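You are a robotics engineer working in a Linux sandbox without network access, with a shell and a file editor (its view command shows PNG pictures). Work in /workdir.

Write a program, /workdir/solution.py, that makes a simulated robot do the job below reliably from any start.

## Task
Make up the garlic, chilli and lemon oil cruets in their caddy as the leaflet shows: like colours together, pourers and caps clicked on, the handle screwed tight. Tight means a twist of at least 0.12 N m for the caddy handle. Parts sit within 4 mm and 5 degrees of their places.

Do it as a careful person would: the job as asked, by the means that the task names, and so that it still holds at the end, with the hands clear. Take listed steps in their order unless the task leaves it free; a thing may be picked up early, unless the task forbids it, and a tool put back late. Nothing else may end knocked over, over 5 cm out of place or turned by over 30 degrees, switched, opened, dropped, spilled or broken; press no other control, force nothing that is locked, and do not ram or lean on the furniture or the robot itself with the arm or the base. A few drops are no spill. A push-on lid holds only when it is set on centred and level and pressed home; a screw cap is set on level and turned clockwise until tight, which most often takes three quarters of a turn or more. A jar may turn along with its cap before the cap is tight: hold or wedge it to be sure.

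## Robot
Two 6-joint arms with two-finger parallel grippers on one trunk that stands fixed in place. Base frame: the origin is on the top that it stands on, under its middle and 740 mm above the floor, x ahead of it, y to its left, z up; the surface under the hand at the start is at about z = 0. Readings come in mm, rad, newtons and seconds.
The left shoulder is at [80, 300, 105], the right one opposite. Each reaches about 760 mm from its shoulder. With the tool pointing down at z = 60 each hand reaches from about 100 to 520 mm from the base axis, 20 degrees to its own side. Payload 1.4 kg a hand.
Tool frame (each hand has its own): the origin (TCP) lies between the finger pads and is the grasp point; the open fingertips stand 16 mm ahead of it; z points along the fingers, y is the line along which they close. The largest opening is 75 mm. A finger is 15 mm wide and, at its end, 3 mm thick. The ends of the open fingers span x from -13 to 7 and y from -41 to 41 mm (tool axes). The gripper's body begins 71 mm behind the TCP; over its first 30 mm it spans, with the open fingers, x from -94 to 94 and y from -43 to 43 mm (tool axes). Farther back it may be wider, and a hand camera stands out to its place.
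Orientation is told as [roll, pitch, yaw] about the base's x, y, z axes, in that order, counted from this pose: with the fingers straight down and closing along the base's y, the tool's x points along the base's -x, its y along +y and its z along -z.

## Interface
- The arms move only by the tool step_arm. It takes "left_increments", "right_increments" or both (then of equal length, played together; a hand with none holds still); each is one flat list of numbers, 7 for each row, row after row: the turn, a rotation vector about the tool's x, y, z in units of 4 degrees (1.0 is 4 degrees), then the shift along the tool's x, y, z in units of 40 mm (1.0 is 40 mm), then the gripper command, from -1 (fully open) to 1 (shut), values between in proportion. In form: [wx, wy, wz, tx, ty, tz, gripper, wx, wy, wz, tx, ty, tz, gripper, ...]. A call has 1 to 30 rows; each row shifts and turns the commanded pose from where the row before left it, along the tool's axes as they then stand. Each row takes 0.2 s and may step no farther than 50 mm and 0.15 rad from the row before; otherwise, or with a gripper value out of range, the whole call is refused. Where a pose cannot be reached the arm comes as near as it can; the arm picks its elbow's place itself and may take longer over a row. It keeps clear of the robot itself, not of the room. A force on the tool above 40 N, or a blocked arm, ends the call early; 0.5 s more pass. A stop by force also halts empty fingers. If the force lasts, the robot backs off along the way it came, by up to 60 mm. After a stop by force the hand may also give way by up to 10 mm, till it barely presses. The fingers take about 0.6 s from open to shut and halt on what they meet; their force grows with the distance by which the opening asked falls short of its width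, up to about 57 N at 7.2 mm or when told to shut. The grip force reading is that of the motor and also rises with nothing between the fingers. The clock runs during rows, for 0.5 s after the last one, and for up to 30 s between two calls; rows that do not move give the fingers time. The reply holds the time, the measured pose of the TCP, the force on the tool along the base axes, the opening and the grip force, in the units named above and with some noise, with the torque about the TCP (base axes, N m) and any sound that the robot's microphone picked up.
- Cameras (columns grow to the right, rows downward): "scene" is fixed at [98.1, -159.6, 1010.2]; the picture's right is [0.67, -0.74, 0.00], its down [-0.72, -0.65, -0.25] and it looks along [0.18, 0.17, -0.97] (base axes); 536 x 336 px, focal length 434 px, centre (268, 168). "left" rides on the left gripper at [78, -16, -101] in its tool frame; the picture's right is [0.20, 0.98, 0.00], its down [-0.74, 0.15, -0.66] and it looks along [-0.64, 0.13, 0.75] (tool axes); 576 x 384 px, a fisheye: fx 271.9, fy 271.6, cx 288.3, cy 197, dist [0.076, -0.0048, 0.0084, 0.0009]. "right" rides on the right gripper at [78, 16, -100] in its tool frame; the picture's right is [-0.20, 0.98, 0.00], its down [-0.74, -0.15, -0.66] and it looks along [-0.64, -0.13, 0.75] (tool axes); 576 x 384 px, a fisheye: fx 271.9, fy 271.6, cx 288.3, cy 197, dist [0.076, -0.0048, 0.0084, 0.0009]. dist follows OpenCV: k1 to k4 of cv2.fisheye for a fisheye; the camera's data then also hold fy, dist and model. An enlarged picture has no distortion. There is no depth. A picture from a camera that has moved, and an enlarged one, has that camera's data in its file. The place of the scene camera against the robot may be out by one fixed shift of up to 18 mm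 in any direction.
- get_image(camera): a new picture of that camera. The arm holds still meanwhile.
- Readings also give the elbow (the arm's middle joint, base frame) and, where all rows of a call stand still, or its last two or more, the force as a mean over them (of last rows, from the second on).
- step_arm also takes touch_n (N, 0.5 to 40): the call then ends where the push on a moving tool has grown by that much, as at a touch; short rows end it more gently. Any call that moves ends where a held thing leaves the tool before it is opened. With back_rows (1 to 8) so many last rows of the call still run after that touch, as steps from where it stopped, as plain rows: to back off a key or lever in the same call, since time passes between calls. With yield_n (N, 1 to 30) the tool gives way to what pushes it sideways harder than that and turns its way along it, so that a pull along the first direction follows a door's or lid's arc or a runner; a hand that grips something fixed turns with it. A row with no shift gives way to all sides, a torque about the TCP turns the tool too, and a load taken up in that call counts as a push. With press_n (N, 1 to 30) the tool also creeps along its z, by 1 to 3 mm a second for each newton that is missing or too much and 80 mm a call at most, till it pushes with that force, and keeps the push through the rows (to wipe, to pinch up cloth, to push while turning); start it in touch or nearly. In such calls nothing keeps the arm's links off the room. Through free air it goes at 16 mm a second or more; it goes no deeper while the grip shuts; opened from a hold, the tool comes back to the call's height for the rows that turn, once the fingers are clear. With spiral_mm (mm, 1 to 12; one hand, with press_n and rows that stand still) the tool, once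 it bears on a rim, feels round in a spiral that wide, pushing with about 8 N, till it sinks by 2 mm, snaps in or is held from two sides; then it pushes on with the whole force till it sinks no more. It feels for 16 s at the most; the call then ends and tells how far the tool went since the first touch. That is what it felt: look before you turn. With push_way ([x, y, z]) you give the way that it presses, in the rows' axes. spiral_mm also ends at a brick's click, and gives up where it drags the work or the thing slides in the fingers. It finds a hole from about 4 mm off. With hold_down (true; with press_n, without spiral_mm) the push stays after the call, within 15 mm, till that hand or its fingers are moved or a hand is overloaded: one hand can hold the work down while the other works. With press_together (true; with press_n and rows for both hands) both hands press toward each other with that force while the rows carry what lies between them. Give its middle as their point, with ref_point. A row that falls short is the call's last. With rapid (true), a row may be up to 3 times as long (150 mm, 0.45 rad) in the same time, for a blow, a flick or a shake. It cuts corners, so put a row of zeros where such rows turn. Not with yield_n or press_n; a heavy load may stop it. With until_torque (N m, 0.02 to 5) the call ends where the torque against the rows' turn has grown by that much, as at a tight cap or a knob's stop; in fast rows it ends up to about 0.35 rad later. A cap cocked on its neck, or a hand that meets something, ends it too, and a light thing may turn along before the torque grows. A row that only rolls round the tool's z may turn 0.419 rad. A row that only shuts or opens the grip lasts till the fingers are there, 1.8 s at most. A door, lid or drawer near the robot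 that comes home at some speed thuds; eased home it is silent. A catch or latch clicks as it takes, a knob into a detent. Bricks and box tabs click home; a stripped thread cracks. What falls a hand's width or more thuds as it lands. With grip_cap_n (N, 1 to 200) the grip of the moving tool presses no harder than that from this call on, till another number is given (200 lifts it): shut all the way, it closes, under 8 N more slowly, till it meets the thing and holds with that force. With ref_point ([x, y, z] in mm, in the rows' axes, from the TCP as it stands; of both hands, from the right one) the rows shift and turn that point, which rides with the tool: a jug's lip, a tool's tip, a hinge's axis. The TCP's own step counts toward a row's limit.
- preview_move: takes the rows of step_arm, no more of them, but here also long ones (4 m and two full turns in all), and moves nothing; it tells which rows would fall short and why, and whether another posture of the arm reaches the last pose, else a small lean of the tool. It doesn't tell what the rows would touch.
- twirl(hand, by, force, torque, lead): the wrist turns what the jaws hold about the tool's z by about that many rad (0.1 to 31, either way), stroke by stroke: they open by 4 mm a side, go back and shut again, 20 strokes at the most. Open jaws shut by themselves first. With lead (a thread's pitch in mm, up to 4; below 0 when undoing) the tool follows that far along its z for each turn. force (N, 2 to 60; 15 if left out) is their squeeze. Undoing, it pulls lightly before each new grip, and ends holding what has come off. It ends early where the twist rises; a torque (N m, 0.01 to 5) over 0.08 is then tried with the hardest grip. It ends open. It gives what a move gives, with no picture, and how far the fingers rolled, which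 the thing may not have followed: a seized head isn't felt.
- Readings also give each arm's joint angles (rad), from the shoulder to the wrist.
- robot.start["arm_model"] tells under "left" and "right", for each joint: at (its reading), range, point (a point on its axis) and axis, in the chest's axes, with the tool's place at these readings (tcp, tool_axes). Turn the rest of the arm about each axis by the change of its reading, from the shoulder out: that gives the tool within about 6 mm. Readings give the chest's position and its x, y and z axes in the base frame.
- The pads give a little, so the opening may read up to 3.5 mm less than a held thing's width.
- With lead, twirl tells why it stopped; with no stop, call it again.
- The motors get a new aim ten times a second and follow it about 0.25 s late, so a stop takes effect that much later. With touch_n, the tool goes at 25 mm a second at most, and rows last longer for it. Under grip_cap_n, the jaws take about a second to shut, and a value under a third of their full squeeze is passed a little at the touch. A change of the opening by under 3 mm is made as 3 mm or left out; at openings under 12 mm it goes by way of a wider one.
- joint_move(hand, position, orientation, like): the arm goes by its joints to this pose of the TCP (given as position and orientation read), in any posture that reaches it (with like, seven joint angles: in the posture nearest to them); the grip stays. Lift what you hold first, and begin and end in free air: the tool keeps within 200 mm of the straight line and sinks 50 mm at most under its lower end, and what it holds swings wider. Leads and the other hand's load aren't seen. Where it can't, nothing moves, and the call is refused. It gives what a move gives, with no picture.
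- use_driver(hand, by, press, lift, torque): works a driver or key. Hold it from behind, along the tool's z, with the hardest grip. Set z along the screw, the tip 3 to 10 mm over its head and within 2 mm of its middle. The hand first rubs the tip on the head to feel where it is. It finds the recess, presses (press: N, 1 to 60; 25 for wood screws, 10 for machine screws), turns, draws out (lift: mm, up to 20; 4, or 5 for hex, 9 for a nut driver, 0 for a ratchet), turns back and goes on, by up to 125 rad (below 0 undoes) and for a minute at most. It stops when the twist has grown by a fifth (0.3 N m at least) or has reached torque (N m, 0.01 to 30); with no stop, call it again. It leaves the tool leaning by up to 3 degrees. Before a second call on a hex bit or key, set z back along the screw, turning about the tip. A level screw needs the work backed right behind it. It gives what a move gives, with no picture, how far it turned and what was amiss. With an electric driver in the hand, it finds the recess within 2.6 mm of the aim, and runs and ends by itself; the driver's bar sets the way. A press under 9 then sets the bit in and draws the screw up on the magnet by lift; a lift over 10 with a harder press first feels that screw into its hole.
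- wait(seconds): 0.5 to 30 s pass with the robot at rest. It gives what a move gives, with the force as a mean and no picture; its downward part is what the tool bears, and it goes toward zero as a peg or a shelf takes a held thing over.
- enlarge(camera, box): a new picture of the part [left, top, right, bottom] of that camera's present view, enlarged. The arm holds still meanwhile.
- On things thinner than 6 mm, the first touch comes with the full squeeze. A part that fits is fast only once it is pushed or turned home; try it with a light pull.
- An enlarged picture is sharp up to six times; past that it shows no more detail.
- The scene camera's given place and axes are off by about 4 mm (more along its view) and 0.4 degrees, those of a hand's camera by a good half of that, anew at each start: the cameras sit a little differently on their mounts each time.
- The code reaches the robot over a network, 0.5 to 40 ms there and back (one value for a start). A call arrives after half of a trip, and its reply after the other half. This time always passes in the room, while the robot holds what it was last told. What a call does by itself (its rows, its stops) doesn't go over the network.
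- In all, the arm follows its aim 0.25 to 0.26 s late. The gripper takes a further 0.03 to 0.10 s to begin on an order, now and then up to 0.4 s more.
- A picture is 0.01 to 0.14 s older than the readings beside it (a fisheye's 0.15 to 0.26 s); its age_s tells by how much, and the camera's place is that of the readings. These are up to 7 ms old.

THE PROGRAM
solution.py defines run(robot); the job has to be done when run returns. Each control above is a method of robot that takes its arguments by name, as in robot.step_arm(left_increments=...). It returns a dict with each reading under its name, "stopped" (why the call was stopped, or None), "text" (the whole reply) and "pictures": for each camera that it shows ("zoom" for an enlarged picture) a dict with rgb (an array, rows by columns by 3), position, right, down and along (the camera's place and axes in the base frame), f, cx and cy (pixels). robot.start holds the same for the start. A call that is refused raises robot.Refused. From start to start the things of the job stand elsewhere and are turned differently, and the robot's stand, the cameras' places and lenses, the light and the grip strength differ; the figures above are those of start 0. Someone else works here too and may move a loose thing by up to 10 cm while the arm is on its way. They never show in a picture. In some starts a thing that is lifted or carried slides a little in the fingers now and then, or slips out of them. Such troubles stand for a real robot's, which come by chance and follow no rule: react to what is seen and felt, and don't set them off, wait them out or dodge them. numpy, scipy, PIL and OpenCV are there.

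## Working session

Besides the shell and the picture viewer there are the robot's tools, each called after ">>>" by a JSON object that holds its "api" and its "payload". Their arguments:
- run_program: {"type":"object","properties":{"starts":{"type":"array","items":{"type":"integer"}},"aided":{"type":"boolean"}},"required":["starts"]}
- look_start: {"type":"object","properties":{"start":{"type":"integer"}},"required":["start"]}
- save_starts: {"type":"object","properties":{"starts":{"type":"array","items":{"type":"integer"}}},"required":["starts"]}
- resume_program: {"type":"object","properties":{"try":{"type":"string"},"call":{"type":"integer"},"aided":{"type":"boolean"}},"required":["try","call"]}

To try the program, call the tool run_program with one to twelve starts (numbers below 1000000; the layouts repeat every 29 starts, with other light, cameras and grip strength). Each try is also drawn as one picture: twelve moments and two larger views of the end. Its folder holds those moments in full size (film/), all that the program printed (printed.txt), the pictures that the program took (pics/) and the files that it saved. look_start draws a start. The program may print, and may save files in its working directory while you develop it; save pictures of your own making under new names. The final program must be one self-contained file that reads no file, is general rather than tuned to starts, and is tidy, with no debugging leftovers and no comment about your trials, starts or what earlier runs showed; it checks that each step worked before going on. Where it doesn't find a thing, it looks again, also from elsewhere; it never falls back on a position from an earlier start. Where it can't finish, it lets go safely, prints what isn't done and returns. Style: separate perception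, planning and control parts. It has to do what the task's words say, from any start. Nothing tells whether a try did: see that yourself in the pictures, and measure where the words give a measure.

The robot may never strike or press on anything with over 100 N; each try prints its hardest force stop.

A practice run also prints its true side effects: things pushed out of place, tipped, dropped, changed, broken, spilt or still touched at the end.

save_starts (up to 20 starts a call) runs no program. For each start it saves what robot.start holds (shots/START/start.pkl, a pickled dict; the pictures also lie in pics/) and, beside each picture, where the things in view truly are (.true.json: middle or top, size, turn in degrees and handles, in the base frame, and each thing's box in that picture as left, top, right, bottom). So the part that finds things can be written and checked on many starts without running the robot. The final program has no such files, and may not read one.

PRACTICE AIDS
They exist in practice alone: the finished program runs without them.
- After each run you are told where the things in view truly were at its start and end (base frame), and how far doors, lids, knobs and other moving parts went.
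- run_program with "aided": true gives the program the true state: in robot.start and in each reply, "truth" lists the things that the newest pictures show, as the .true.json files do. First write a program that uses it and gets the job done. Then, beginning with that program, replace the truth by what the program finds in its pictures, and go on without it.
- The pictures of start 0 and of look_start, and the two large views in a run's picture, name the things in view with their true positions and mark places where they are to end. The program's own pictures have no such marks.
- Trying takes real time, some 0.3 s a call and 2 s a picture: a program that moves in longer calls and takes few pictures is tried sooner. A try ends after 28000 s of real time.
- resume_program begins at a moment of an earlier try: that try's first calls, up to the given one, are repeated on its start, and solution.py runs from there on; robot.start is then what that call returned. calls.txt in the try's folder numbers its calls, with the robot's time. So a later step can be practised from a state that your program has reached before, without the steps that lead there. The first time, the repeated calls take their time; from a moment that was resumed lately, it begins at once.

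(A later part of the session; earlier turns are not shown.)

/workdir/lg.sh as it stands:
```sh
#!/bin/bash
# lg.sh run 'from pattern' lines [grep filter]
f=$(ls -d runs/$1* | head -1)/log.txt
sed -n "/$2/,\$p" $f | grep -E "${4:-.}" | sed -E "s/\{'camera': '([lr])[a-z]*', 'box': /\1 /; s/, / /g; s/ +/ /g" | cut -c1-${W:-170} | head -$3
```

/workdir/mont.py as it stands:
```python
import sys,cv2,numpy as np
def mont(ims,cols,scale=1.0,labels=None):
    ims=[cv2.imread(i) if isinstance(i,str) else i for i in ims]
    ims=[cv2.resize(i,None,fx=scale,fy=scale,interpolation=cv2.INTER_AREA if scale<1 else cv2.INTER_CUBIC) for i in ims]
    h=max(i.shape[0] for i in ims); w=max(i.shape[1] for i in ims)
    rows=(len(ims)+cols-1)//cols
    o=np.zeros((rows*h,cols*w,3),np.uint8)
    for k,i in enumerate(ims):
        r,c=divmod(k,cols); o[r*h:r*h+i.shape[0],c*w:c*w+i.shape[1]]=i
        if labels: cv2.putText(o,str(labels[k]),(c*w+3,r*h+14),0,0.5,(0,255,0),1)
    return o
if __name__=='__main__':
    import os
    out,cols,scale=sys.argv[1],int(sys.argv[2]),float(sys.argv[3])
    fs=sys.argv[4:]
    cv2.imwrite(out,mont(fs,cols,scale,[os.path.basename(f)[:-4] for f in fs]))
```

```bash
cd /workdir; W=190 ./lg.sh 023_start30 "make_up \['white infuser" 75
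```

```text
== make_up ['white infuser'] cpu 23
== pick ['white infuser'] cpu 23
PLAN white infuser ('right' 'cost 2.9 tilt 45 open 46' None)
#99 step l n=19 t=144.6 p=[237.8 386.7 305.2] F=[0.4 -0.6 -0.4] M=[0.02 0.0 0.02] w=64.5 
#100 step r n=14 t=148.1 p=[377.1 -184.2 155.1] F=[0.2 -0.7 1.1] M=[0.02 0.01 0.02] w=45.9 
#101 PIC 28 r [201 0 336 135]}
 white infuser seen m0.52 t0.98 s3 v0.89; m0.55 t1.08 s6 v0.89; d [13.19 10.14 21.84] at [ 385.5 -181.7 53.5] lean 0.1 true [ 390. -180. 54.] 0
#102 step r n=3 t=149.8 p=[385.3 -170.1 155.7] F=[-0.9 0.1 -0.2] M=[0.01 0.04 0.0] w=45.9 
#103 step r n=2 t=150.7 p=[388.0 -169.8 151.2] F=[0.2 0.7 0.4] M=[-0.01 0.02 -0.03] w=45.9 
#104 PIC 29 r [185 0 360 175]}
 white infuser missing m0.41 t1.03 s1 v0.93; m0.47 t1.19 s2 v0.91; d [0. 0. 0.] at [ 385.5 -181.7 53.5] lean 0.1 true [ 390. -180. 54.] 0
#105 step r n=3 t=152.2 p=[385.6 -171.3 173.9] F=[0.2 0.1 0.8] M=[0.02 -0.02 0.0] w=45.9 
PRINT #105 Trying again: the white infuser is not where it was
#106 step r n=11 t=155.7 p=[205.4 -45.5 228.1] F=[0.8 -0.4 -0.5] M=[-0.01 0.0 0.01] w=75.0 
#107 PIC 30 {'camera': 'right'}
 caddy missing m0.47 t0.08 s3 v0.51; m0.48 t0.05 s2 v0.51; d [0. 0. 0.] at [245. 137.7 15.1] lean 0.1 true [251. 138. 15.] 0
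 white pourer seen m0.65 t1.58 s11 v1.00; m0.63 t1.57 s7 v1.00; d [-12.1 -5.69 -10.39] at [ 306.3 -106.5 33. ] lean 0.1 true [ 312. -105. 33.] 0
 red pourer seen m0.30 t0.67 s0 v1.00; m0.55 t0.84 s4 v1.00; d [-9.57 4.96 -0.65] at [ 298. -180.6 32.8] lean 0.1 true [ 312. -183. 33.] 0
 yellow pourer seen m0.20 t0.43 s0 v1.00; m0.73 t0.74 s3 v1.00; d [ 9.41 -1.68 -0.01] at [314.3 -29.9 33. ] lean 0.2 true [312. -27. 33.] 0
 white cruet missing m0.37 t0.46 s4 v0.95; m0.39 t0.78 s14 v0.97; d [0. 0. 0.] at [248.1 189.1 71.8] lean 0.1 true [254. 190. 72.] 0
 red cruet hidden m0.24 t0.40 s3 v0.23; m0.32 t0.43 s9 v0.54; d [0. 0. 0.] at [198.8 114.4 72.2] lean 0.4 true [205. 115. 72.] 0
 yellow cruet seen m0.25 t0.60 s3 v0.97; m0.66 t0.78 s22 v0.99; d [20.33 -3.13 3.81] at [291.8 104. 74.5] lean 3.4 true [294. 109. 72.] 0
 red infuser seen m0.29 t0.69 s1 v0.93; m0.67 t0.74 s1 v0.93; d [-0.3 -3.35 -0.81] at [381. -34.8 53.3] lean 2.3 true [390. -30. 54.] 0
 yellow infuser seen m0.42 t0.87 s0 v0.63; m0.56 t0.74 s1 v0.67; d [-3.53 -0.06 -0.35] at [ 378.2 -106.6 53.3] lean 1.8 true [ 390. -105. 54.] 0
 white cap seen m0.34 t1.58 s0 v1.00; m0.64 t1.80 s1 v1.00; d [ 4.43 -0.23 -0.46] at [242.5 -36.4 15.1] lean 0.1 true [246. -35. 15.] 0
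 red cap seen m0.77 t1.00 s5 v1.00; d [ 0.93 1.21 -0.65] at [ 237.7 -106.3 15.1] lean 0.0 true [ 246. -105. 15.] 0
 yellow cap seen m0.63 t0.90 s5 v1.00; m0.80 t0.95 s1 v1.00; d [ 1.57 1.08 -0.39] at [ 241.1 -149. 11.9] lean 90.1 true [ 248. -149. 12.] 90
 handle seen m0.58 t1.00 s3 v0.90; m0.71 t1.00 s2 v0.90; d [3.29 2.06 3.98] at [384.1 435.7 113.9] lean 2.1 true [385. 435. 114.] 0
 tray missing m0.41 t1.00 s0 v0.77; d [0. 0. 0.] at [ 312.5 -108.4 5.1] lean 0.1 true [ 320. -105. 13.] 0
 FIND white infuser () False m0.63 t1.70 s0 v0.92; m0.32 t1.46 s0 v1.00; 
 FIND white infuser (True,) False m0.41 t2.00 s0 v1.00; m0.49 t1.87 s0 v1.00; m0.49 t1.97 s0 v1.00; m0.48 t1.95 s0 v1.00; m0.48 t1.99 s0 v1.00; 
#108 step r n=8 t=165.5 p=[157.0 -177.1 196.9] F=[0.5 0.4 0.3] M=[-0.04 -0.03 0.01] w=75.0 
#109 PIC 31 {'camera': 'right'}
 caddy seen m0.61 t0.75 s0 v0.78; m0.64 t0.76 s0 v0.79; d [-0.31 -0.77 -1.45] at [244.1 137.2 15. ] lean 0.1 true [251. 138. 15.] 0
 white pourer seen m0.81 t1.49 s18 v1.00; d [-3.71 -1.8 -4.14] at [ 304. -106.5 32.9] lean 0.1 true [ 312. -105. 33.] 0
 red pourer seen m0.84 t0.90 s0 v1.00; d [ 0.63 0.07 -0.7 ] at [ 304.4 -183.4 32.7] lean 0.2 true [ 312. -183. 33.] 0
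 yellow pourer seen m0.80 t0.78 s3 v0.90; d [-0.88 0.32 0.13] at [304.9 -29.5 33.1] lean 0.3 true [312. -27. 33.] 0
 white cruet seen m0.70 t0.77 s1 v0.79; m0.73 t0.80 s0 v0.79; d [ 0.19 -0.19 0.61] at [247.7 188.9 71.8] lean 0.2 true [254. 190. 72.] 0
 red cruet seen m0.47 t0.55 s1 v0.94; m0.64 t0.55 s0 v0.94; d [ 1.04 -0.85 -0.97] at [199.3 113.6 71.2] lean 0.8 true [205. 115. 72.] 0
 yellow cruet seen m0.69 t0.85 s3 v0.94; m0.75 t0.85 s0 v0.93; d [-0.71 0.49 -0.85] at [287.9 107.6 71.9] lean 1.3 true [294. 109. 72.] 0
 red infuser seen m0.61 t0.77 s1 v0.78; m0.65 t0.78 s1 v0.75; d [ 0.14 0.37 -0.53] at [380.6 -31.8 53.2] lean 1.3 true [390. -30. 54.] 0
 yellow infuser seen m0.60 t0.77 s1 v0.92; m0.64 t0.78 s0 v0.92; d [ 0.73 -0.42 -0.41] at [ 380.8 -105. 53.2] lean 0.8 true [ 390. -105. 54.] 0
 white cap seen m0.75 t1.78 s0 v1.00; d [-0.18 -0.01 0.04] at [240.1 -36.7 15. ] lean 0.1 true [246. -35. 15.] 0
 red cap seen m0.90 t1.00 s3 v1.00; d [ 0.85 -0.19 -0.43] at [ 239.9 -105.6 15. ] lean 0.0 true [ 246. -105. 15.] 0
 yellow cap seen m0.64 t0.98 s1 v1.00; m0.72 t0.95 s0 v1.00; d [ 0.22 -0.17 -0.5 ] at [ 243.6 -148.9 11.4] lean 90.0 true [ 248. -149. 12.] 90
 handle seen m0.82 t1.00 s0 v0.91; d [-0.38 0.32 0.73] at [375. 432.7 113.9] lean 1.0 true [385. 435. 114.] 0
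 tray missing m0.39 t1.00 s0 v0.79; d [0. 0. 0.] at [ 314.3 -107.1 5. ] lean 0.1 true [ 320. -105. 13.] 0
 FIND white infuser () True m0.67 t1.69 s0 v0.92; m0.40 t1.38 s0 v0.93; m0.35 t1.58 s0 v1.00; m0.34 t1.65 s0 v0.98; m0.67 t1.69 s0 v0.92; [ 385.8 -179.4 50.9]
#110 step r n=15 t=171.1 p=[363.0 -213.1 218.4] F=[0.3 0.4 -0.1] M=[0.02 0.04 0.02] w=75.0 
#111 PIC 32 {'camera': 'right'}
 red pourer seen m0.83 t0.84 s4 v1.00; d [ 5.52 -4.89 1.04] at [ 306.7 -182.5 32.7] lean 0.2 true [ 312. -183. 33.] 0
 white infuser seen m0.67 t1.80 s13 v0.94; m0.73 t1.80 s1 v0.95; d [-0.29 -3.4 -0.46] at [ 386.1 -179.2 50.9] lean 0.0 true [ 390. -180. 54.] 0
 yellow infuser seen m0.64 t0.85 s10 v0.95; m0.69 t0.84 s1 v0.95; d [ 2.72 -0.62 0.22] at [ 385. -102.8 52.6] lean 0.8 true [ 390. -105. 54.] 0
 tray hidden m0.25 t1.00 s0 v0.38; d [0. 0. 0.] at [ 315.8 -106. 5. ] lean 0.1 true [ 320. -105. 13.] 0
== pick ['white infuser'] cpu 37
PLAN white infuser ('right' 'cost 2.9 tilt 45 open 46' None)
#112 step r n=16 t=177.3 p=[388.3 -175.0 171.5] F=[1.4 -0.8 0.4] M=[0.03 0.01 -0.01] w=45.9 
#113 PIC 33 r [200 0 332 132]}
 white infuser seen m0.77 t0.94 s12 v0.74; d [ -6.82 -4.32 -10.13] at [ 385.7 -178.5 51.3] lean 0.0 true [ 390. -180. 54.] 0
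#114 step r n=2 t=178.5 p=[382.8 -177.8 171.5] F=[0.1 -0.2 -0.4] M=[0.0 0.0 0.03] w=45.9 
#115 step r n=4 t=179.8 p=[383.9 -177.1 135.9] F=[0.7 0.0 0.9] M=[0.02 0.03 0.01] w=45.9 
#116 PIC 34 r [186 0 362 176]}
 white infuser seen m0.74 t0.67 s4 v0.89; d [-1.71 -1.86 -2.84] at [ 385.7 -178.6 51.3] lean 0.1 true [ 390. -180. 54.] 0
#117 step r n=3 t=181.7 p=[384.5 -178.6 111.3] F=[0.1 -0.1 0.3] M=[-0.01 -0.01 0.01] w=45.9 {'touch_n': 12} 
#118 step r n=2 t=182.6 p=[384.4 -178.5 111.3] F=[-0.1 -0.3 -1.1] M=[0.0 0.0 0.02] w=45.9 
#119 PIC 35 r [172 0 387 215]}
 white infuser seen m0.64 t0.59 s5 v0.92; m0.88 t0.59 s0 v0.92; d [ 0.04 -0.78 -0.36] at [ 385.8 -179.4 51.2] lean 1.8 true [ 390. -180. 54.] 0
 tray hidden m0.17 t1.00 s0 v0.17; d [0. 0. 0.] at [ 315.5 -106.2 5. ] lean 0.1 true [ 320. -105. 13.] 0
#120 step r n=2 t=184.0 p=[384.1 -180.7 110.9] F=[1.1 0.8 0.4] M=[-0.06 0.0 -0.05] w=45.9 
#121 step r n=2 t=184.9 p=[383.8 -180.8 110.8] F=[0.2 0.9 0.1] M=[-0.03 0.0 0.0] w=45.9 
#122 step r n=2 t=185.8 p=[384.5 -180.6 113.0] F=[-0.8 0.1 -1.5] M=[0.0 -0.01 -0.02] w=45.9 
== close_on ['' 'white infuser'] cpu 40
#123 step r n=3 t=187.7 p=[384.1 -180.4 113.4] F=[0.41 0.48 -0.16] M=[0.03 -0.03 0.02] w=23.4 
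#124 step r n=4 t=189.0 p=[383.0 -181.2 141.1] F=[-1.0 0.6 -0.4] M=[-0.01 -0.02 0.03] w=23.4 
== carry ['white infuser'] cpu 40
```

```bash
cd /workdir; R=runs/023_start30/ov; python3 mont.py view/m.png 4 0.45 $R/028.jpg $R/029.jpg $R/033.jpg $R/034.jpg $R/035.jpg $R/037.jpg $R/038.jpg $R/039.jpg;  W=190 ./lg.sh 023_start30 "carry \['white infuser" 50 | grep -v "^ [a-z]* [a-z]* seen.*true" | head -40
```

```text
== carry ['white infuser'] cpu 40
#125 step r n=23 t=194.4 p=[251.5 186.5 247.5] F=[0.8 -0.7 0.0] M=[0.01 0.02 -0.03] w=23.4 
#126 PIC 36 {'camera': 'right'}
== insert ['' 'white infuser'] cpu 40
#127 step r n=2 t=195.6 p=[249.1 190.1 234.0] F=[1.0 1.7 0.7] M=[-0.05 0.04 -0.03] w=23.4 
#128 step r n=2 t=196.5 p=[249.8 189.6 239.9] F=[0.2 0.9 0.2] M=[0.0 0.0 0.02] w=23.4 
#129 PIC 37 r [168 0 379 211]}
 REL white infuser off [-0.14 0.69 92.46] lean 0.3 sig [3.27 3.33 6.29]
#130 step r n=2 t=197.6 p=[249.7 189.3 239.2] F=[0.4 2.2 0.4] M=[-0.03 0.01 -0.02] w=23.4 
#131 step r n=2 t=198.5 p=[250.2 188.1 237.6] F=[0.2 2.3 0.4] M=[-0.03 -0.02 -0.04] w=23.4 
#132 PIC 38 r [169 0 380 211]}
 REL white infuser off [ 0.34 -0.52 89.64] lean 0.2 sig [3.25 3.32 6.17]
#133 step r n=2 t=199.5 p=[250.2 188.3 235.4] F=[0.7 2.2 0.7] M=[-0.02 0.04 0.03] w=23.4 
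#134 step r n=2 t=200.4 p=[250.4 188.3 238.3] F=[0.3 -0.3 -0.1] M=[0.0 0.0 -0.04] w=23.4 
#135 step r n=2 t=201.4 p=[250.0 188.8 234.1] F=[0.7 1.5 1.7] M=[-0.04 0.02 -0.01] w=23.4 
#136 step r n=2 t=202.3 p=[250.4 188.5 230.6] F=[0.8 2.3 0.6] M=[-0.03 0.02 -0.03] w=23.4 
#137 step r n=2 t=203.2 p=[250.9 188.7 228.5] F=[0.1 1.2 0.4] M=[-0.03 0.02 0.0] w=23.4 
#138 step r n=2 t=204.1 p=[250.2 188.6 224.0] F=[-0.5 -1.1 -2.0] M=[0.03 0.02 0.01] w=23.4 
#139 step r n=4 t=205.4 p=[251.1 189.4 210.3] F=[0.3 0.7 -0.2] M=[-0.03 0.03 -0.02] w=23.4 
#140 step r n=4 t=206.8 p=[250.4 189.0 198.9] F=[0.3 1.4 0.7] M=[0.0 0.01 0.02] w=23.4 
#141 step r n=4 t=208.1 p=[250.7 189.2 183.5] F=[0.6 1.7 -0.3] M=[-0.03 0.03 0.0] w=23.4 
#142 step r n=4 t=209.4 p=[251.9 190.7 170.5] F=[-0.1 1.7 -0.5] M=[-0.03 0.02 -0.01] w=23.4 
#143 step r n=4 t=210.7 p=[251.8 190.4 161.8] F=[0.3 2.1 1.2] M=[-0.04 0.01 -0.01] w=23.4 
#144 step r n=1 t=211.5 p=[250.6 188.1 160.1] F=[-2.1 -4.6 0.0] M=[0.05 0.0 -0.05] w=23.4 
#145 step r n=1 t=212.2 p=[249.5 188.2 159.3] F=[-0.4 0.3 6.2] M=[0.04 0.04 -0.03] w=23.4 
#146 step r n=5 t=213.7 p=[250.5 189.7 161.6] F=[-1.8 -1.0 -0.9] M=[0.05 0.05 0.02] w=23.4 
PRINT #146 Trying again: the white infuser did not go in
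== carry ['white infuser'] cpu 40
#147 step r n=8 t=215.8 p=[249.9 188.5 242.5] F=[-1.0 -2.1 -1.7] M=[0.03 0.01 -0.03] w=23.4 
== insert ['' 'white infuser'] cpu 40
#148 step r n=2 t=216.7 p=[250.9 188.9 242.3] F=[0.1 0.4 0.5] M=[-0.01 0.0 0.0] w=23.4 
#149 step r n=2 t=217.7 p=[250.7 188.8 237.0] F=[0.7 1.0 0.7] M=[-0.02 0.04 0.0] w=23.4 
#150 step r n=2 t=218.6 p=[250.9 189.3 239.8] F=[-0.2 -1.4 -2.2] M=[-0.02 -0.01 0.02] w=23.4 
#151 PIC 39 r [168 0 379 211]}
 REL white infuser off [ 0.5 0.3 92.51] lean 0.3 sig [3.26 3.33 6.31]
#152 step r n=2 t=219.7 p=[251.1 189.3 237.0] F=[-0.3 0.9 -0.3] M=[0.0 0.04 -0.02] w=23.4 
#153 PIC 40 r [169 0 380 211]}
 REL white infuser off [ 0.57 -0.07 89.54] lean 0.5 sig [3.25 3.33 6.28]
#154 step r n=2 t=220.8 p=[250.5 190.0 232.8] F=[-2.4 -6.0 -5.2] M=[0.04 -0.02 -0.02] w=23.4 
#155 step r n=2 t=221.7 p=[250.7 188.5 235.1] F=[-0.1 0.5 -0.1] M=[0.0 0.0 0.0] w=23.4 
```

View /workdir/view/m.png

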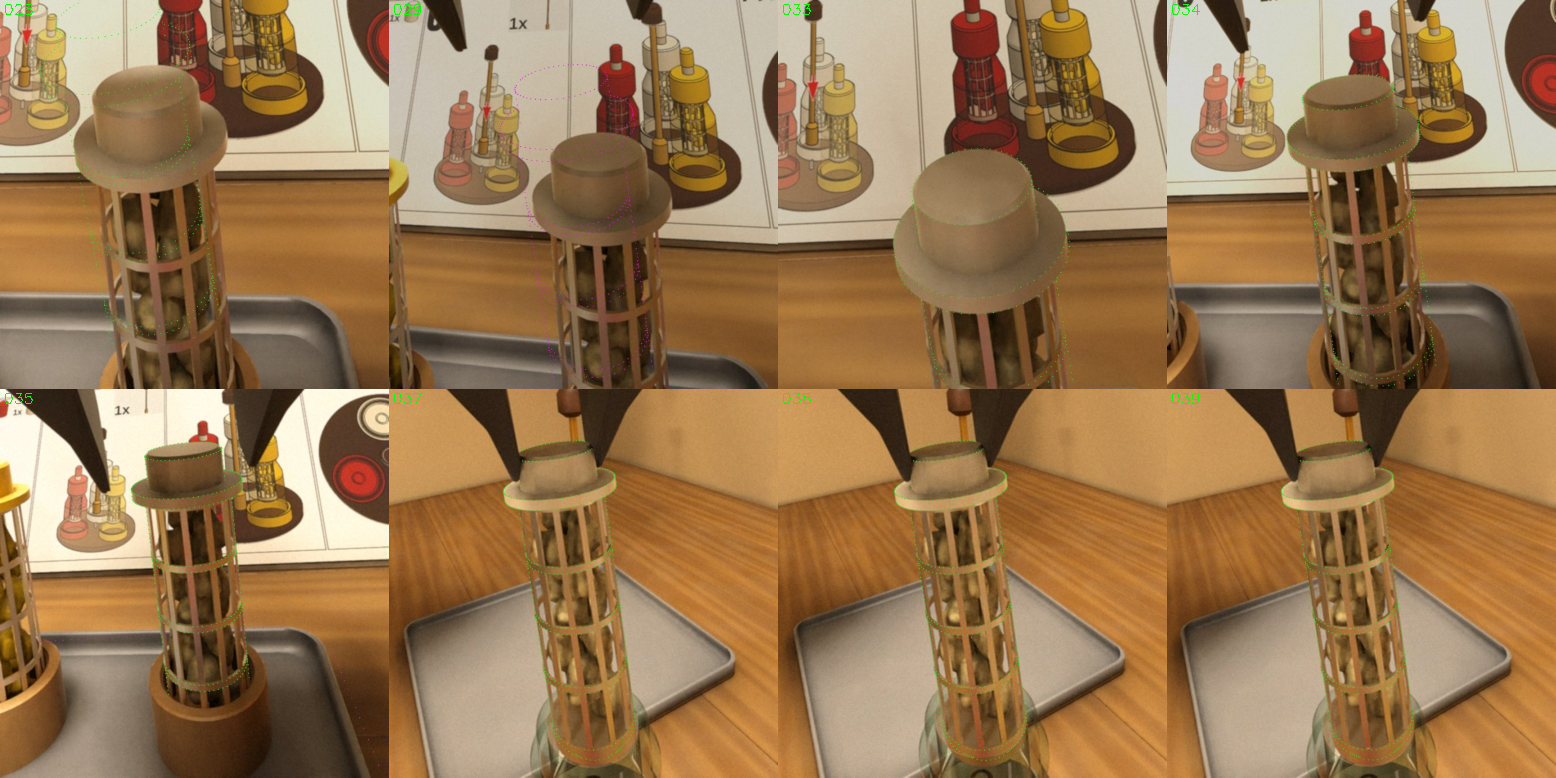

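```bash
cd /workdir && wc -l src/*.py
```

```text
   339 src/a_model.py
   364 src/b_see.py
   278 src/c_belief.py
   240 src/d_eyes.py
   550 src/e_plan.py
   170 src/f_control.py
   481 src/g_job.py
   117 src/z_debug.py
  2539 total
```

```bash
cd /workdir && cat src/g_job.py
```

```text
# ======================================================================
# The job
# ======================================================================

class Unfinished(Exception):
    """The job cannot go on."""


def around(where, radius, heights):
    """Points that frame an upright stretch of a thing with this pose."""
    ring = [radius * level(k * math.pi / 4) for k in range(8)]
    return apply(where, [point + UP * z for point in ring for z in heights])


def around_part(part):
    return around(part.pose, width_of(part.kind) / 2 + 6, (0, height_of(part.kind)))


class Job:
    ORDER = ("cruet", "infuser", "pourer", "cap", "handle")
    NEIGHBOURS = {"caddy": (), "cruet": ("cruet", "handle"), "handle": ("cruet",),
                  "infuser": ("infuser", "pourer"), "pourer": ("infuser", "pourer"),
                  "cap": ("cap", "pourer")}
    TRIES = 12

    def __init__(self, robot):
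        self.robot, self.belief = robot, Belief(robot.start)
        self.planner = Planner(self.belief)
        self.arms = {side: Arm(robot, self.belief, side) for side in SIDES}
        self.parked = set()
        self.sightings = {part: 0 for part in self.belief.parts.values()}
        self.finger_looks = {side: 0 for side in SIDES}
        self.rests = None
        self.screwed = 0.0

    def parts_of(self, *kinds):
        return [part for kind in kinds for part in self.belief.parts.values() if part.kind == kind]

    # ---- getting about

    def room(self, side, without=()):
        room = Room(self.belief, side, without)
        tops = [part.top for part in self.parts_of("caddy", *self.ORDER) if not part.located]
        if tops:
            room.cover_unknown(max(tops) + 4)
        return room

    def travel(self, arm, joints, opening=None):
        """Takes the arm to a posture along a free path."""
        route = self.room(arm.side).path(joints, max(opening or 0, arm.tool.opening))
        if route is None:
            raise Setback(f"the {arm.side} arm has no free path")
        self.parked.discard(arm.side)
        arm.follow(route, opening)

    def travel_to(self, arm, tool, opening=None):
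        joints, _ = self.room(arm.side).joints(tool)
        if joints is None:
            raise Setback("a pose is out of reach")
        self.travel(arm, joints, opening)

    def park(self, arm):
        if arm.side not in self.parked:
            self.travel(arm, parking_joints(arm.tool.kinematics))
            self.parked.add(arm.side)

    def use(self, side):
        """The arm of this side, once the other one is out of the way."""
        self.park(self.arms[other_side(side)])
        return self.arms[side]

    def rise(self, arm):
        """Lifts a hand straight up from where it starts, tilting it as far as the wrist needs."""
        room, start, route = self.room(arm.side), arm.tool.pose, []
        outward = level(heading_of(start[:3, 3] - room.kinematics.base))
        for height in (170, 215, 275):
            higher = shifted(start, UP * (height - start[2, 3]))
            for tilt in np.arange(0, 61, 3) * DEG:
                joints, margin = room.joints(
                    turned(higher, np.cross(outward, UP) * tilt, higher[:3, 3]))
                if margin > 4 * DEG:
                    route.append(joints)
                    break
        arm.follow(route)

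    # ---- looking

    def take_in(self, view, parts=None):
        """Follows the parts (or all) in a view, and gives the verdict on each."""
        verdicts = {}
        for part in parts or self.parts_of("caddy", "pourer", "cruet", "infuser", "cap", "handle",
                                           "tray"):
            verdicts[part] = view.follow(part) if part.located else HIDDEN
            self.sightings[part] += verdicts[part] == SEEN
            part.known |= self.sightings[part] >= 2
        return verdicts

    def likely_place(self, part):
        if part.known:
            return part.middle * [1, 1, 0]
        near = [other.middle for other in self.parts_of(*self.NEIGHBOURS[part.kind]) if other.found]
        return np.mean(near, axis=0) * [1, 1, 0] if near else None

    def chances(self, part, points):
        """How likely a part that is not found is to be at each point."""
        place = self.likely_place(part)
        if place is None:
            return np.exp(-0.5 * (((points - [300, 50, 20]) / [90, 300, 1]) ** 2).sum(axis=1))
        return np.exp(-0.5 * (np.linalg.norm(points - place, axis=1) / 90) ** 2) + 0.01

    def search(self, parts):
        """Looks from more and more places till each part has been seen twice."""
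        x, y = np.meshgrid(*(np.arange(a, b, 40) for a, b in WORK_AREA.T))
        points = np.column_stack([x.ravel(), y.ravel(), np.full(x.size, 20.0)])
        unseen = {part: np.ones(len(points)) for part in parts}
        for _ in range(20):
            wanted = [part for part in parts if not part.found or self.sightings[part] < 2]
            if not wanted:
                return
            goals, weights = [points], [np.zeros(len(points))]
            for part in wanted:
                if part.found:
                    goals.append(apply(part.pose, [0 * UP, UP * height_of(part.kind)]))
                    weights.append([0.5, 0.5])
                else:
                    chances = self.chances(part, points) * unseen[part]
                    weights[0] += chances / chances.sum()
            view = self.look_out(np.vstack(goals), np.concatenate(weights))
            self.take_stock(view, wanted)
            worth = self.planner.sight_worth(view.tool, view.tool.pose, points, 400)
            for part in parts:
                unseen[part] *= 1 - 0.85 * worth
        lost = [part.name for part in parts if not part.found]
        if lost:
            raise Unfinished("not found: " + ", ".join(lost))

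    def look_out(self, points, weights):
        """A view, by an empty hand, from where most of the weighted points are in sight."""
        rooms = [self.room(side) for side, tool in self.belief.tools.items()
                 if self.belief.held_by(tool) is None]
        for room, joints in itertools.islice(self.planner.view(rooms, points, weights, 330), 12):
            try:
                arm = self.use(room.tool.side)
                self.travel(arm, joints, MAX_OPENING)
            except Setback:
                continue
            view = arm.look()
            if self.finger_looks[arm.side] < 3:
                self.finger_looks[arm.side] += view.follow_fingers()
            return view
        raise Unfinished("there is no place to look from")

    def take_stock(self, view, wanted):
        """Follows all that has been found, and looks for those of the wanted that have not."""
        for part, verdict in self.take_in(view).items():
            if verdict == MISSING and part in wanted and self.sightings[part] < 2:
                part.found = False
        for part in wanted:
            if not part.found and self.find(view, part):
                self.sightings[part] = 1

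    def find(self, view, part):
        place = self.likely_place(part)
        place, radius = (np.zeros(3), 900) if place is None else (place, 330)
        if part.kind == "handle" and radius > 330:
            return False
        may_lie = part.kind == "cap" or (part.known and part.kind != "caddy")
        return view.find(part, place, radius) or (may_lie and view.find(part, place, radius, True))

    def lose(self, part, why):
        """Notes that a part is no longer where it was believed to be."""
        if part.parent is not None:
            self.belief.attach(part, None)
        part.found = part.seated = False
        self.sightings[part] = 0
        raise Setback(f"the {part.name} {why}")

    def survey(self):
        for arm in self.arms.values():
            picture = Picture(self.robot.start["pictures"][arm.side], arm.wood)
            self.finger_looks[arm.side] += View(self.belief, arm.tool, picture).follow_fingers()
        for arm in self.arms.values():
            self.rise(arm)
        self.search(self.parts_of("caddy", "pourer", "infuser", "cruet", "cap", "handle"))
        self.belief.place_trays()

    # ---- picking up

    def reach_for(self, part):
        """Brings the open fingers of the best hand round a part, looking on the way."""
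        plan = self.planner.next_pick(part)
        if plan is None:
            raise Unfinished(f"there is no way to take the {part.name}")
        arm, self.rests = self.use(plan.side), plan.rests
        self.travel_to(arm, shifted(part.pose @ plan.grasp, UP * plan.rise), plan.opening)
        above = arm.tool.pose
        try:
            for rise in (20, 0):
                self.look_at_pick(arm, part, plan)
                goal = shifted(part.pose @ plan.grasp, UP * rise)
                arm.settle(shifted(goal, UP * (arm.tool.pose[2, 3] - goal[2, 3])), within=2.0)
                arm.slide(goal, **({} if rise else {"touch_n": 12}))
                arm.settle(goal, within=2.0 if rise else 0.6)
            self.look_at_pick(arm, part, plan)
            arm.settle(part.pose @ plan.grasp, within=0.6)
        except Setback:
            arm.lift(above[2, 3] - arm.tool.pose[2, 3])
            raise
        return arm

    def look_at_pick(self, arm, part, plan):
        planned = part.middle
        focus = around_part(part)
        if part.kind == "handle":
            focus = around(part.pose, 20, (120, height_of(part.kind)))
        view = arm.look(focus)
        if self.take_in(view, [part, self.belief.tray])[part] != SEEN:
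            self.lose(part, "is not where it was")
        if not part.upright and view.way_round(part) < -0.03:
            view.suppose(part, turned(part.pose, UP * math.pi, part.middle), 1.0)
            view.refit(part)
            raise Setback(f"the {part.name} lies the other way round")
        if norm(part.middle - planned) > 14 or not self.planner.still_fits(part, plan):
            raise Setback(f"the {part.name} needs another grasp")

    def close_on(self, arm, part):
        width = HANDLING[part.kind].width
        opening = arm.set_opening(width - 9)
        if not -4.5 < opening - width < 1.5:
            arm.set_opening(max(opening, width) + 12)
            arm.lift(40)
            raise Setback(f"the fingers did not close on the {part.name}")

    def pick(self, part):
        arm = self.reach_for(part)
        self.close_on(arm, part)
        self.belief.grasp(part, arm.tool)
        arm.lift(30)
        self.check_hold(part)

    def check_hold(self, part):
        if part.held and part.parent.opening < HANDLING[part.kind].width - 6:
            self.lose(part, "slipped out of the fingers")

    # ---- putting down

    def carry(self, part):
        """Takes a held part to its seat, or to the rest that its pick was planned for."""
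        arm, handling = self.use(part.parent.side), HANDLING[part.kind]
        if self.rests is None and self.is_over_seat(part):
            arm.slide(self.goal_over_seat(part, handling.clear + HOVER))
        else:
            placing = self.placing(arm, part)
            self.travel_to(arm, placing.way[-1])
            self.check_hold(part)
            self.take_in(arm.look())
            if self.rests is not None:
                return self.set_down(arm, part, placing.way[0] @ part.local)
        return self.mount_handle(arm, part) if part.kind == "handle" else self.insert(arm, part)

    def placing(self, arm, part):
        """The way to where the part is to go, or failing that to any free spot."""
        room, grasp = self.room(arm.side), inverse(part.local)
        placing = self.planner.placing(room, part, grasp, self.rests)
        if placing is None:
            self.rests = self.planner.any_rests(part)
            placing = self.planner.placing(room, part, grasp, self.rests)
        if placing is None:
            raise Unfinished(f"there is no way to put the {part.name} down")
        return placing

    def set_down(self, arm, part, rest):
        arm.slide(shifted(rest @ inverse(part.local), UP * 6))
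        arm.slide(rest @ inverse(part.local), step=8)
        arm.press(part.middle, 3)
        arm.set_opening(HANDLING[part.kind].width + 14)
        self.belief.let_go(part)
        arm.lift(45)
        if self.take_in(arm.look(around_part(part)), [part])[part] != SEEN:
            self.lose(part, "did not stay where it was put")

    # ---- putting in place

    def goal_over_seat(self, part, rise):
        """The tool's pose that holds the part upright, so high above its seat."""
        seat = self.belief.seat_pose(part) @ pose(UP * rise)
        return upright_like(part.pose, seat) @ inverse(part.local)

    def off_seat(self, part):
        """Where the part's foot is, from its seat."""
        return apply(inverse(self.belief.seat_pose(part)), part.pose[:3, 3])

    def is_over_seat(self, part):
        return part.upright and norm(self.off_seat(part)[:2]) < 15

    def supports_of(self, part):
        """What the part will rest on, from the caddy up."""
        support = self.belief.seat_of(part)[0]
        return [support] if support.kind == "caddy" else [*self.supports_of(support), support]

    def look_at_fit(self, arm, part, eye):
        """Sees, with the camera of the arm eye, where the held part and its seat are."""
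        handling, supports = HANDLING[part.kind], self.supports_of(part)
        radius = width_of(part.kind) / 2 + 6
        focus = around(self.belief.seat_pose(part), max(radius, 28), handling.sight)
        if eye is arm:
            focus = np.vstack([focus, around(part.pose, radius, (0, height_of(part.kind)))])
        self.check_hold(part)
        self.belief.loosen(part, (0.15, 0.02, 0.15), (0.05, 0.3, 0.05), arm.tool.pose)
        verdicts = self.take_in(eye.look(focus), [*supports, part])
        of_supports = [verdicts[support] for support in supports]
        if MISSING in of_supports and SEEN not in of_supports:
            self.lose(self.belief.caddy, "is not where it was")
        if verdicts[part] != SEEN:
            raise Setback(f"the {part.name} is not seen in the fingers")

    def approach(self, arm, part, choose_eye):
        """Comes down to just above where the fit gets close, looking on the way."""
        handling = HANDLING[part.kind]
        for height in (handling.clear + 7, handling.entry + 4):
            arm.settle(self.goal_over_seat(part, height), part.pose[:3, 3], 1.0)
            self.look_at_fit(arm, part, choose_eye())
        arm.settle(self.goal_over_seat(part, handling.entry + 2), part.pose[:3, 3], 0.5)

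    def lower(self, arm, part, to, enough):
        """Lowers a part in small steps, keeping it centred, till it is there or rests."""
        entry, aim = HANDLING[part.kind].entry, self.off_seat(part)[2]
        while aim > to:
            aim = max(to, aim - (3.5 if aim > entry - 9 else 14))
            arm.slide(self.goal_over_seat(part, aim), step=8)
            before = self.off_seat(part)[2]
            if before > aim + 2.5:
                arm.press(part.middle, 6)
                aim = self.off_seat(part)[2]
                if aim > before - 1.5:
                    break
        if self.off_seat(part)[2] > enough:
            raise Setback(f"the {part.name} did not go in")

    def insert(self, arm, part):
        push, clicks = HANDLING[part.kind].push, arm.clicks
        self.approach(arm, part, lambda: arm)
        self.lower(arm, part, 0.5 if push else -1, 5)
        if push and arm.clicks == clicks:
            arm.press(part.middle, push)
        if push and arm.clicks == clicks:
            raise Setback(f"the {part.name} did not click")
        self.belief.let_drift(arm.tool, 0.5)
        self.release(arm, part)
        self.confirm(arm, part)

    def release(self, arm, part, height=0.0):
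        """Lets go of a part that is so high above its seat, and takes the hand away."""
        support, local = self.belief.seat_of(part)
        arm.set_opening(HANDLING[part.kind].width + 12)
        local = upright_like(inverse(support.pose) @ part.pose, shifted(local, UP * height))
        self.belief.put(part, support, local)
        loose = 0.8 if part.kind in ("cruet", "infuser") else 0.2
        self.belief.loosen(part, (loose, loose, 2 * loose), (loose, loose, 0))
        arm.lift(25)

    def confirm(self, arm, part):
        """Checks by eye that a part sits in its place, from other sides too if need be."""
        handling, parts = HANDLING[part.kind], [*self.supports_of(part), part]
        focus = around(part.pose, 35, (min(handling.sight), height_of(part.kind)))
        verdict = self.take_in(arm.look(focus), parts)[part]
        for _ in range(3):
            if verdict != SEEN:
                verdict = self.take_in(self.look_out(focus, np.ones(len(focus))), parts)[part]
        if verdict != SEEN:
            self.lose(part, "is not seen in its place")
        if not handling.push and (norm(self.off_seat(part)) > 4 or lean_of(part.pose) > 5 * DEG):
            raise Setback(f"the {part.name} does not sit right")
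        part.seated = True

    # ---- the handle

    def watch(self, part, target, taken):
        """Turns the free hand's camera on a held part, from a new side if there is one."""
        arm = self.arms[other_side(part.parent.side)]
        room, sight = self.room(arm.side), self.room(arm.side, [part, self.belief.caddy])
        for joints in itertools.islice(self.planner.close_view(room, sight, target, taken), 6):
            try:
                self.travel(arm, joints)
            except Setback:
                continue
            taken.append(unit(arm.tool.camera.pose[:3, 3] - target))
            self.take_in(arm.look())
            return arm
        raise Setback(f"there is no place to watch the {part.name} from")

    def mount_handle(self, arm, part):
        """Brings the handle in between the cruets and starts it on the stud's thread."""
        if not self.is_over_seat(part):
            self.watch(part, apply(part.pose, UP * 10), [])
            arm.slide(self.goal_over_seat(part, HANDLING[part.kind].clear + HOVER), step=15)
        self.use(arm.side)
        stud, taken = apply(self.belief.caddy.pose, UP * STUD_TOP), []
        back, forth = self.planner.stroke(self.room(arm.side), self.goal_over_seat(part, 10), stud)
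        arm.swing(stud, back)
        self.approach(arm, part, lambda: self.watch(part, stud, taken))
        self.lower(arm, part, 1, THREAD_LENGTH + 4)
        self.use(arm.side)
        arm.swing(part.middle, -back - forth, push=4)
        height = arm.tool.pose[2, 3]
        arm.lift(7)
        if arm.tool.pose[2, 3] > height + 3:
            raise Setback("the handle has not caught its thread")
        arm.lift(-7)
        self.screwed = back + forth
        self.release(arm, part, THREAD_LENGTH)

    def tighten(self, part):
        """Screws the handle down, stroke by stroke, till it holds back hard."""
        arm, width = self.reach_for(part), HANDLING[part.kind].width
        knob = apply(part.pose, UP * 205)
        back, forth = self.planner.stroke(self.room(arm.side, [part]), arm.tool.pose, knob)
        start, begun = turned(arm.tool.pose, UP * back, knob), self.screwed
        turns_in_thread, free = THREAD_LENGTH / THREAD_PITCH, [0.0]

        def behind():
            return wrap(heading_of(start[:3, 1]) - heading_of(arm.tool.pose[:3, 1]))

        while self.screwed < 2 * math.pi * (turns_in_thread + 1):
            arm.swing(knob, behind())
            sunk = THREAD_PITCH * (self.screwed - begun) / (2 * math.pi)
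            arm.settle(shifted(start, -UP * sunk), within=0.8)
            self.close_on(arm, part)
            stopped = arm.swing(knob, -back - forth, until_torque=TIGHT_TWIST)
            self.screwed += behind()
            twist = arm.twist()
            if stopped or twist > np.median(free) + TIGHT_TWIST / 2:
                arm.swing(knob, -3 * DEG)
                if arm.twist(4) > np.median(free) + TIGHT_TWIST:
                    self.release(arm, part)
                    if self.screwed < 2 * math.pi * (turns_in_thread - 1):
                        raise Unfinished("the handle jams before it is down")
                    part.seated = True
                    return
            free.append(twist)
            arm.set_opening(width + 12)
        raise Unfinished("the handle does not get tight")

    # ---- the whole job

    def advance(self, part):
        """Takes the next step with a part, whatever state it is in."""
        self.check_hold(part)
        self.search([each for each in (*self.supports_of(part), part) if not each.found])
        if part.held:
            self.carry(part)
        elif part.kind == "handle" and part.parent is self.belief.caddy:
            self.tighten(part)
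        else:
            self.pick(part)

    def make_up(self, part):
        for _ in range(self.TRIES):
            try:
                self.advance(part)
            except Setback as setback:
                print("Trying again:", setback)
            if part.seated:
                return
        raise Unfinished(f"the {part.name} will not go to its place")

    def run(self):
        self.survey()
        for part in self.parts_of(*self.ORDER):
            self.make_up(part)
        for arm in self.arms.values():
            self.park(arm)


def run(robot):
    try:
        Job(robot).run()
    except Unfinished as why:
        print("Not done:", why)
```

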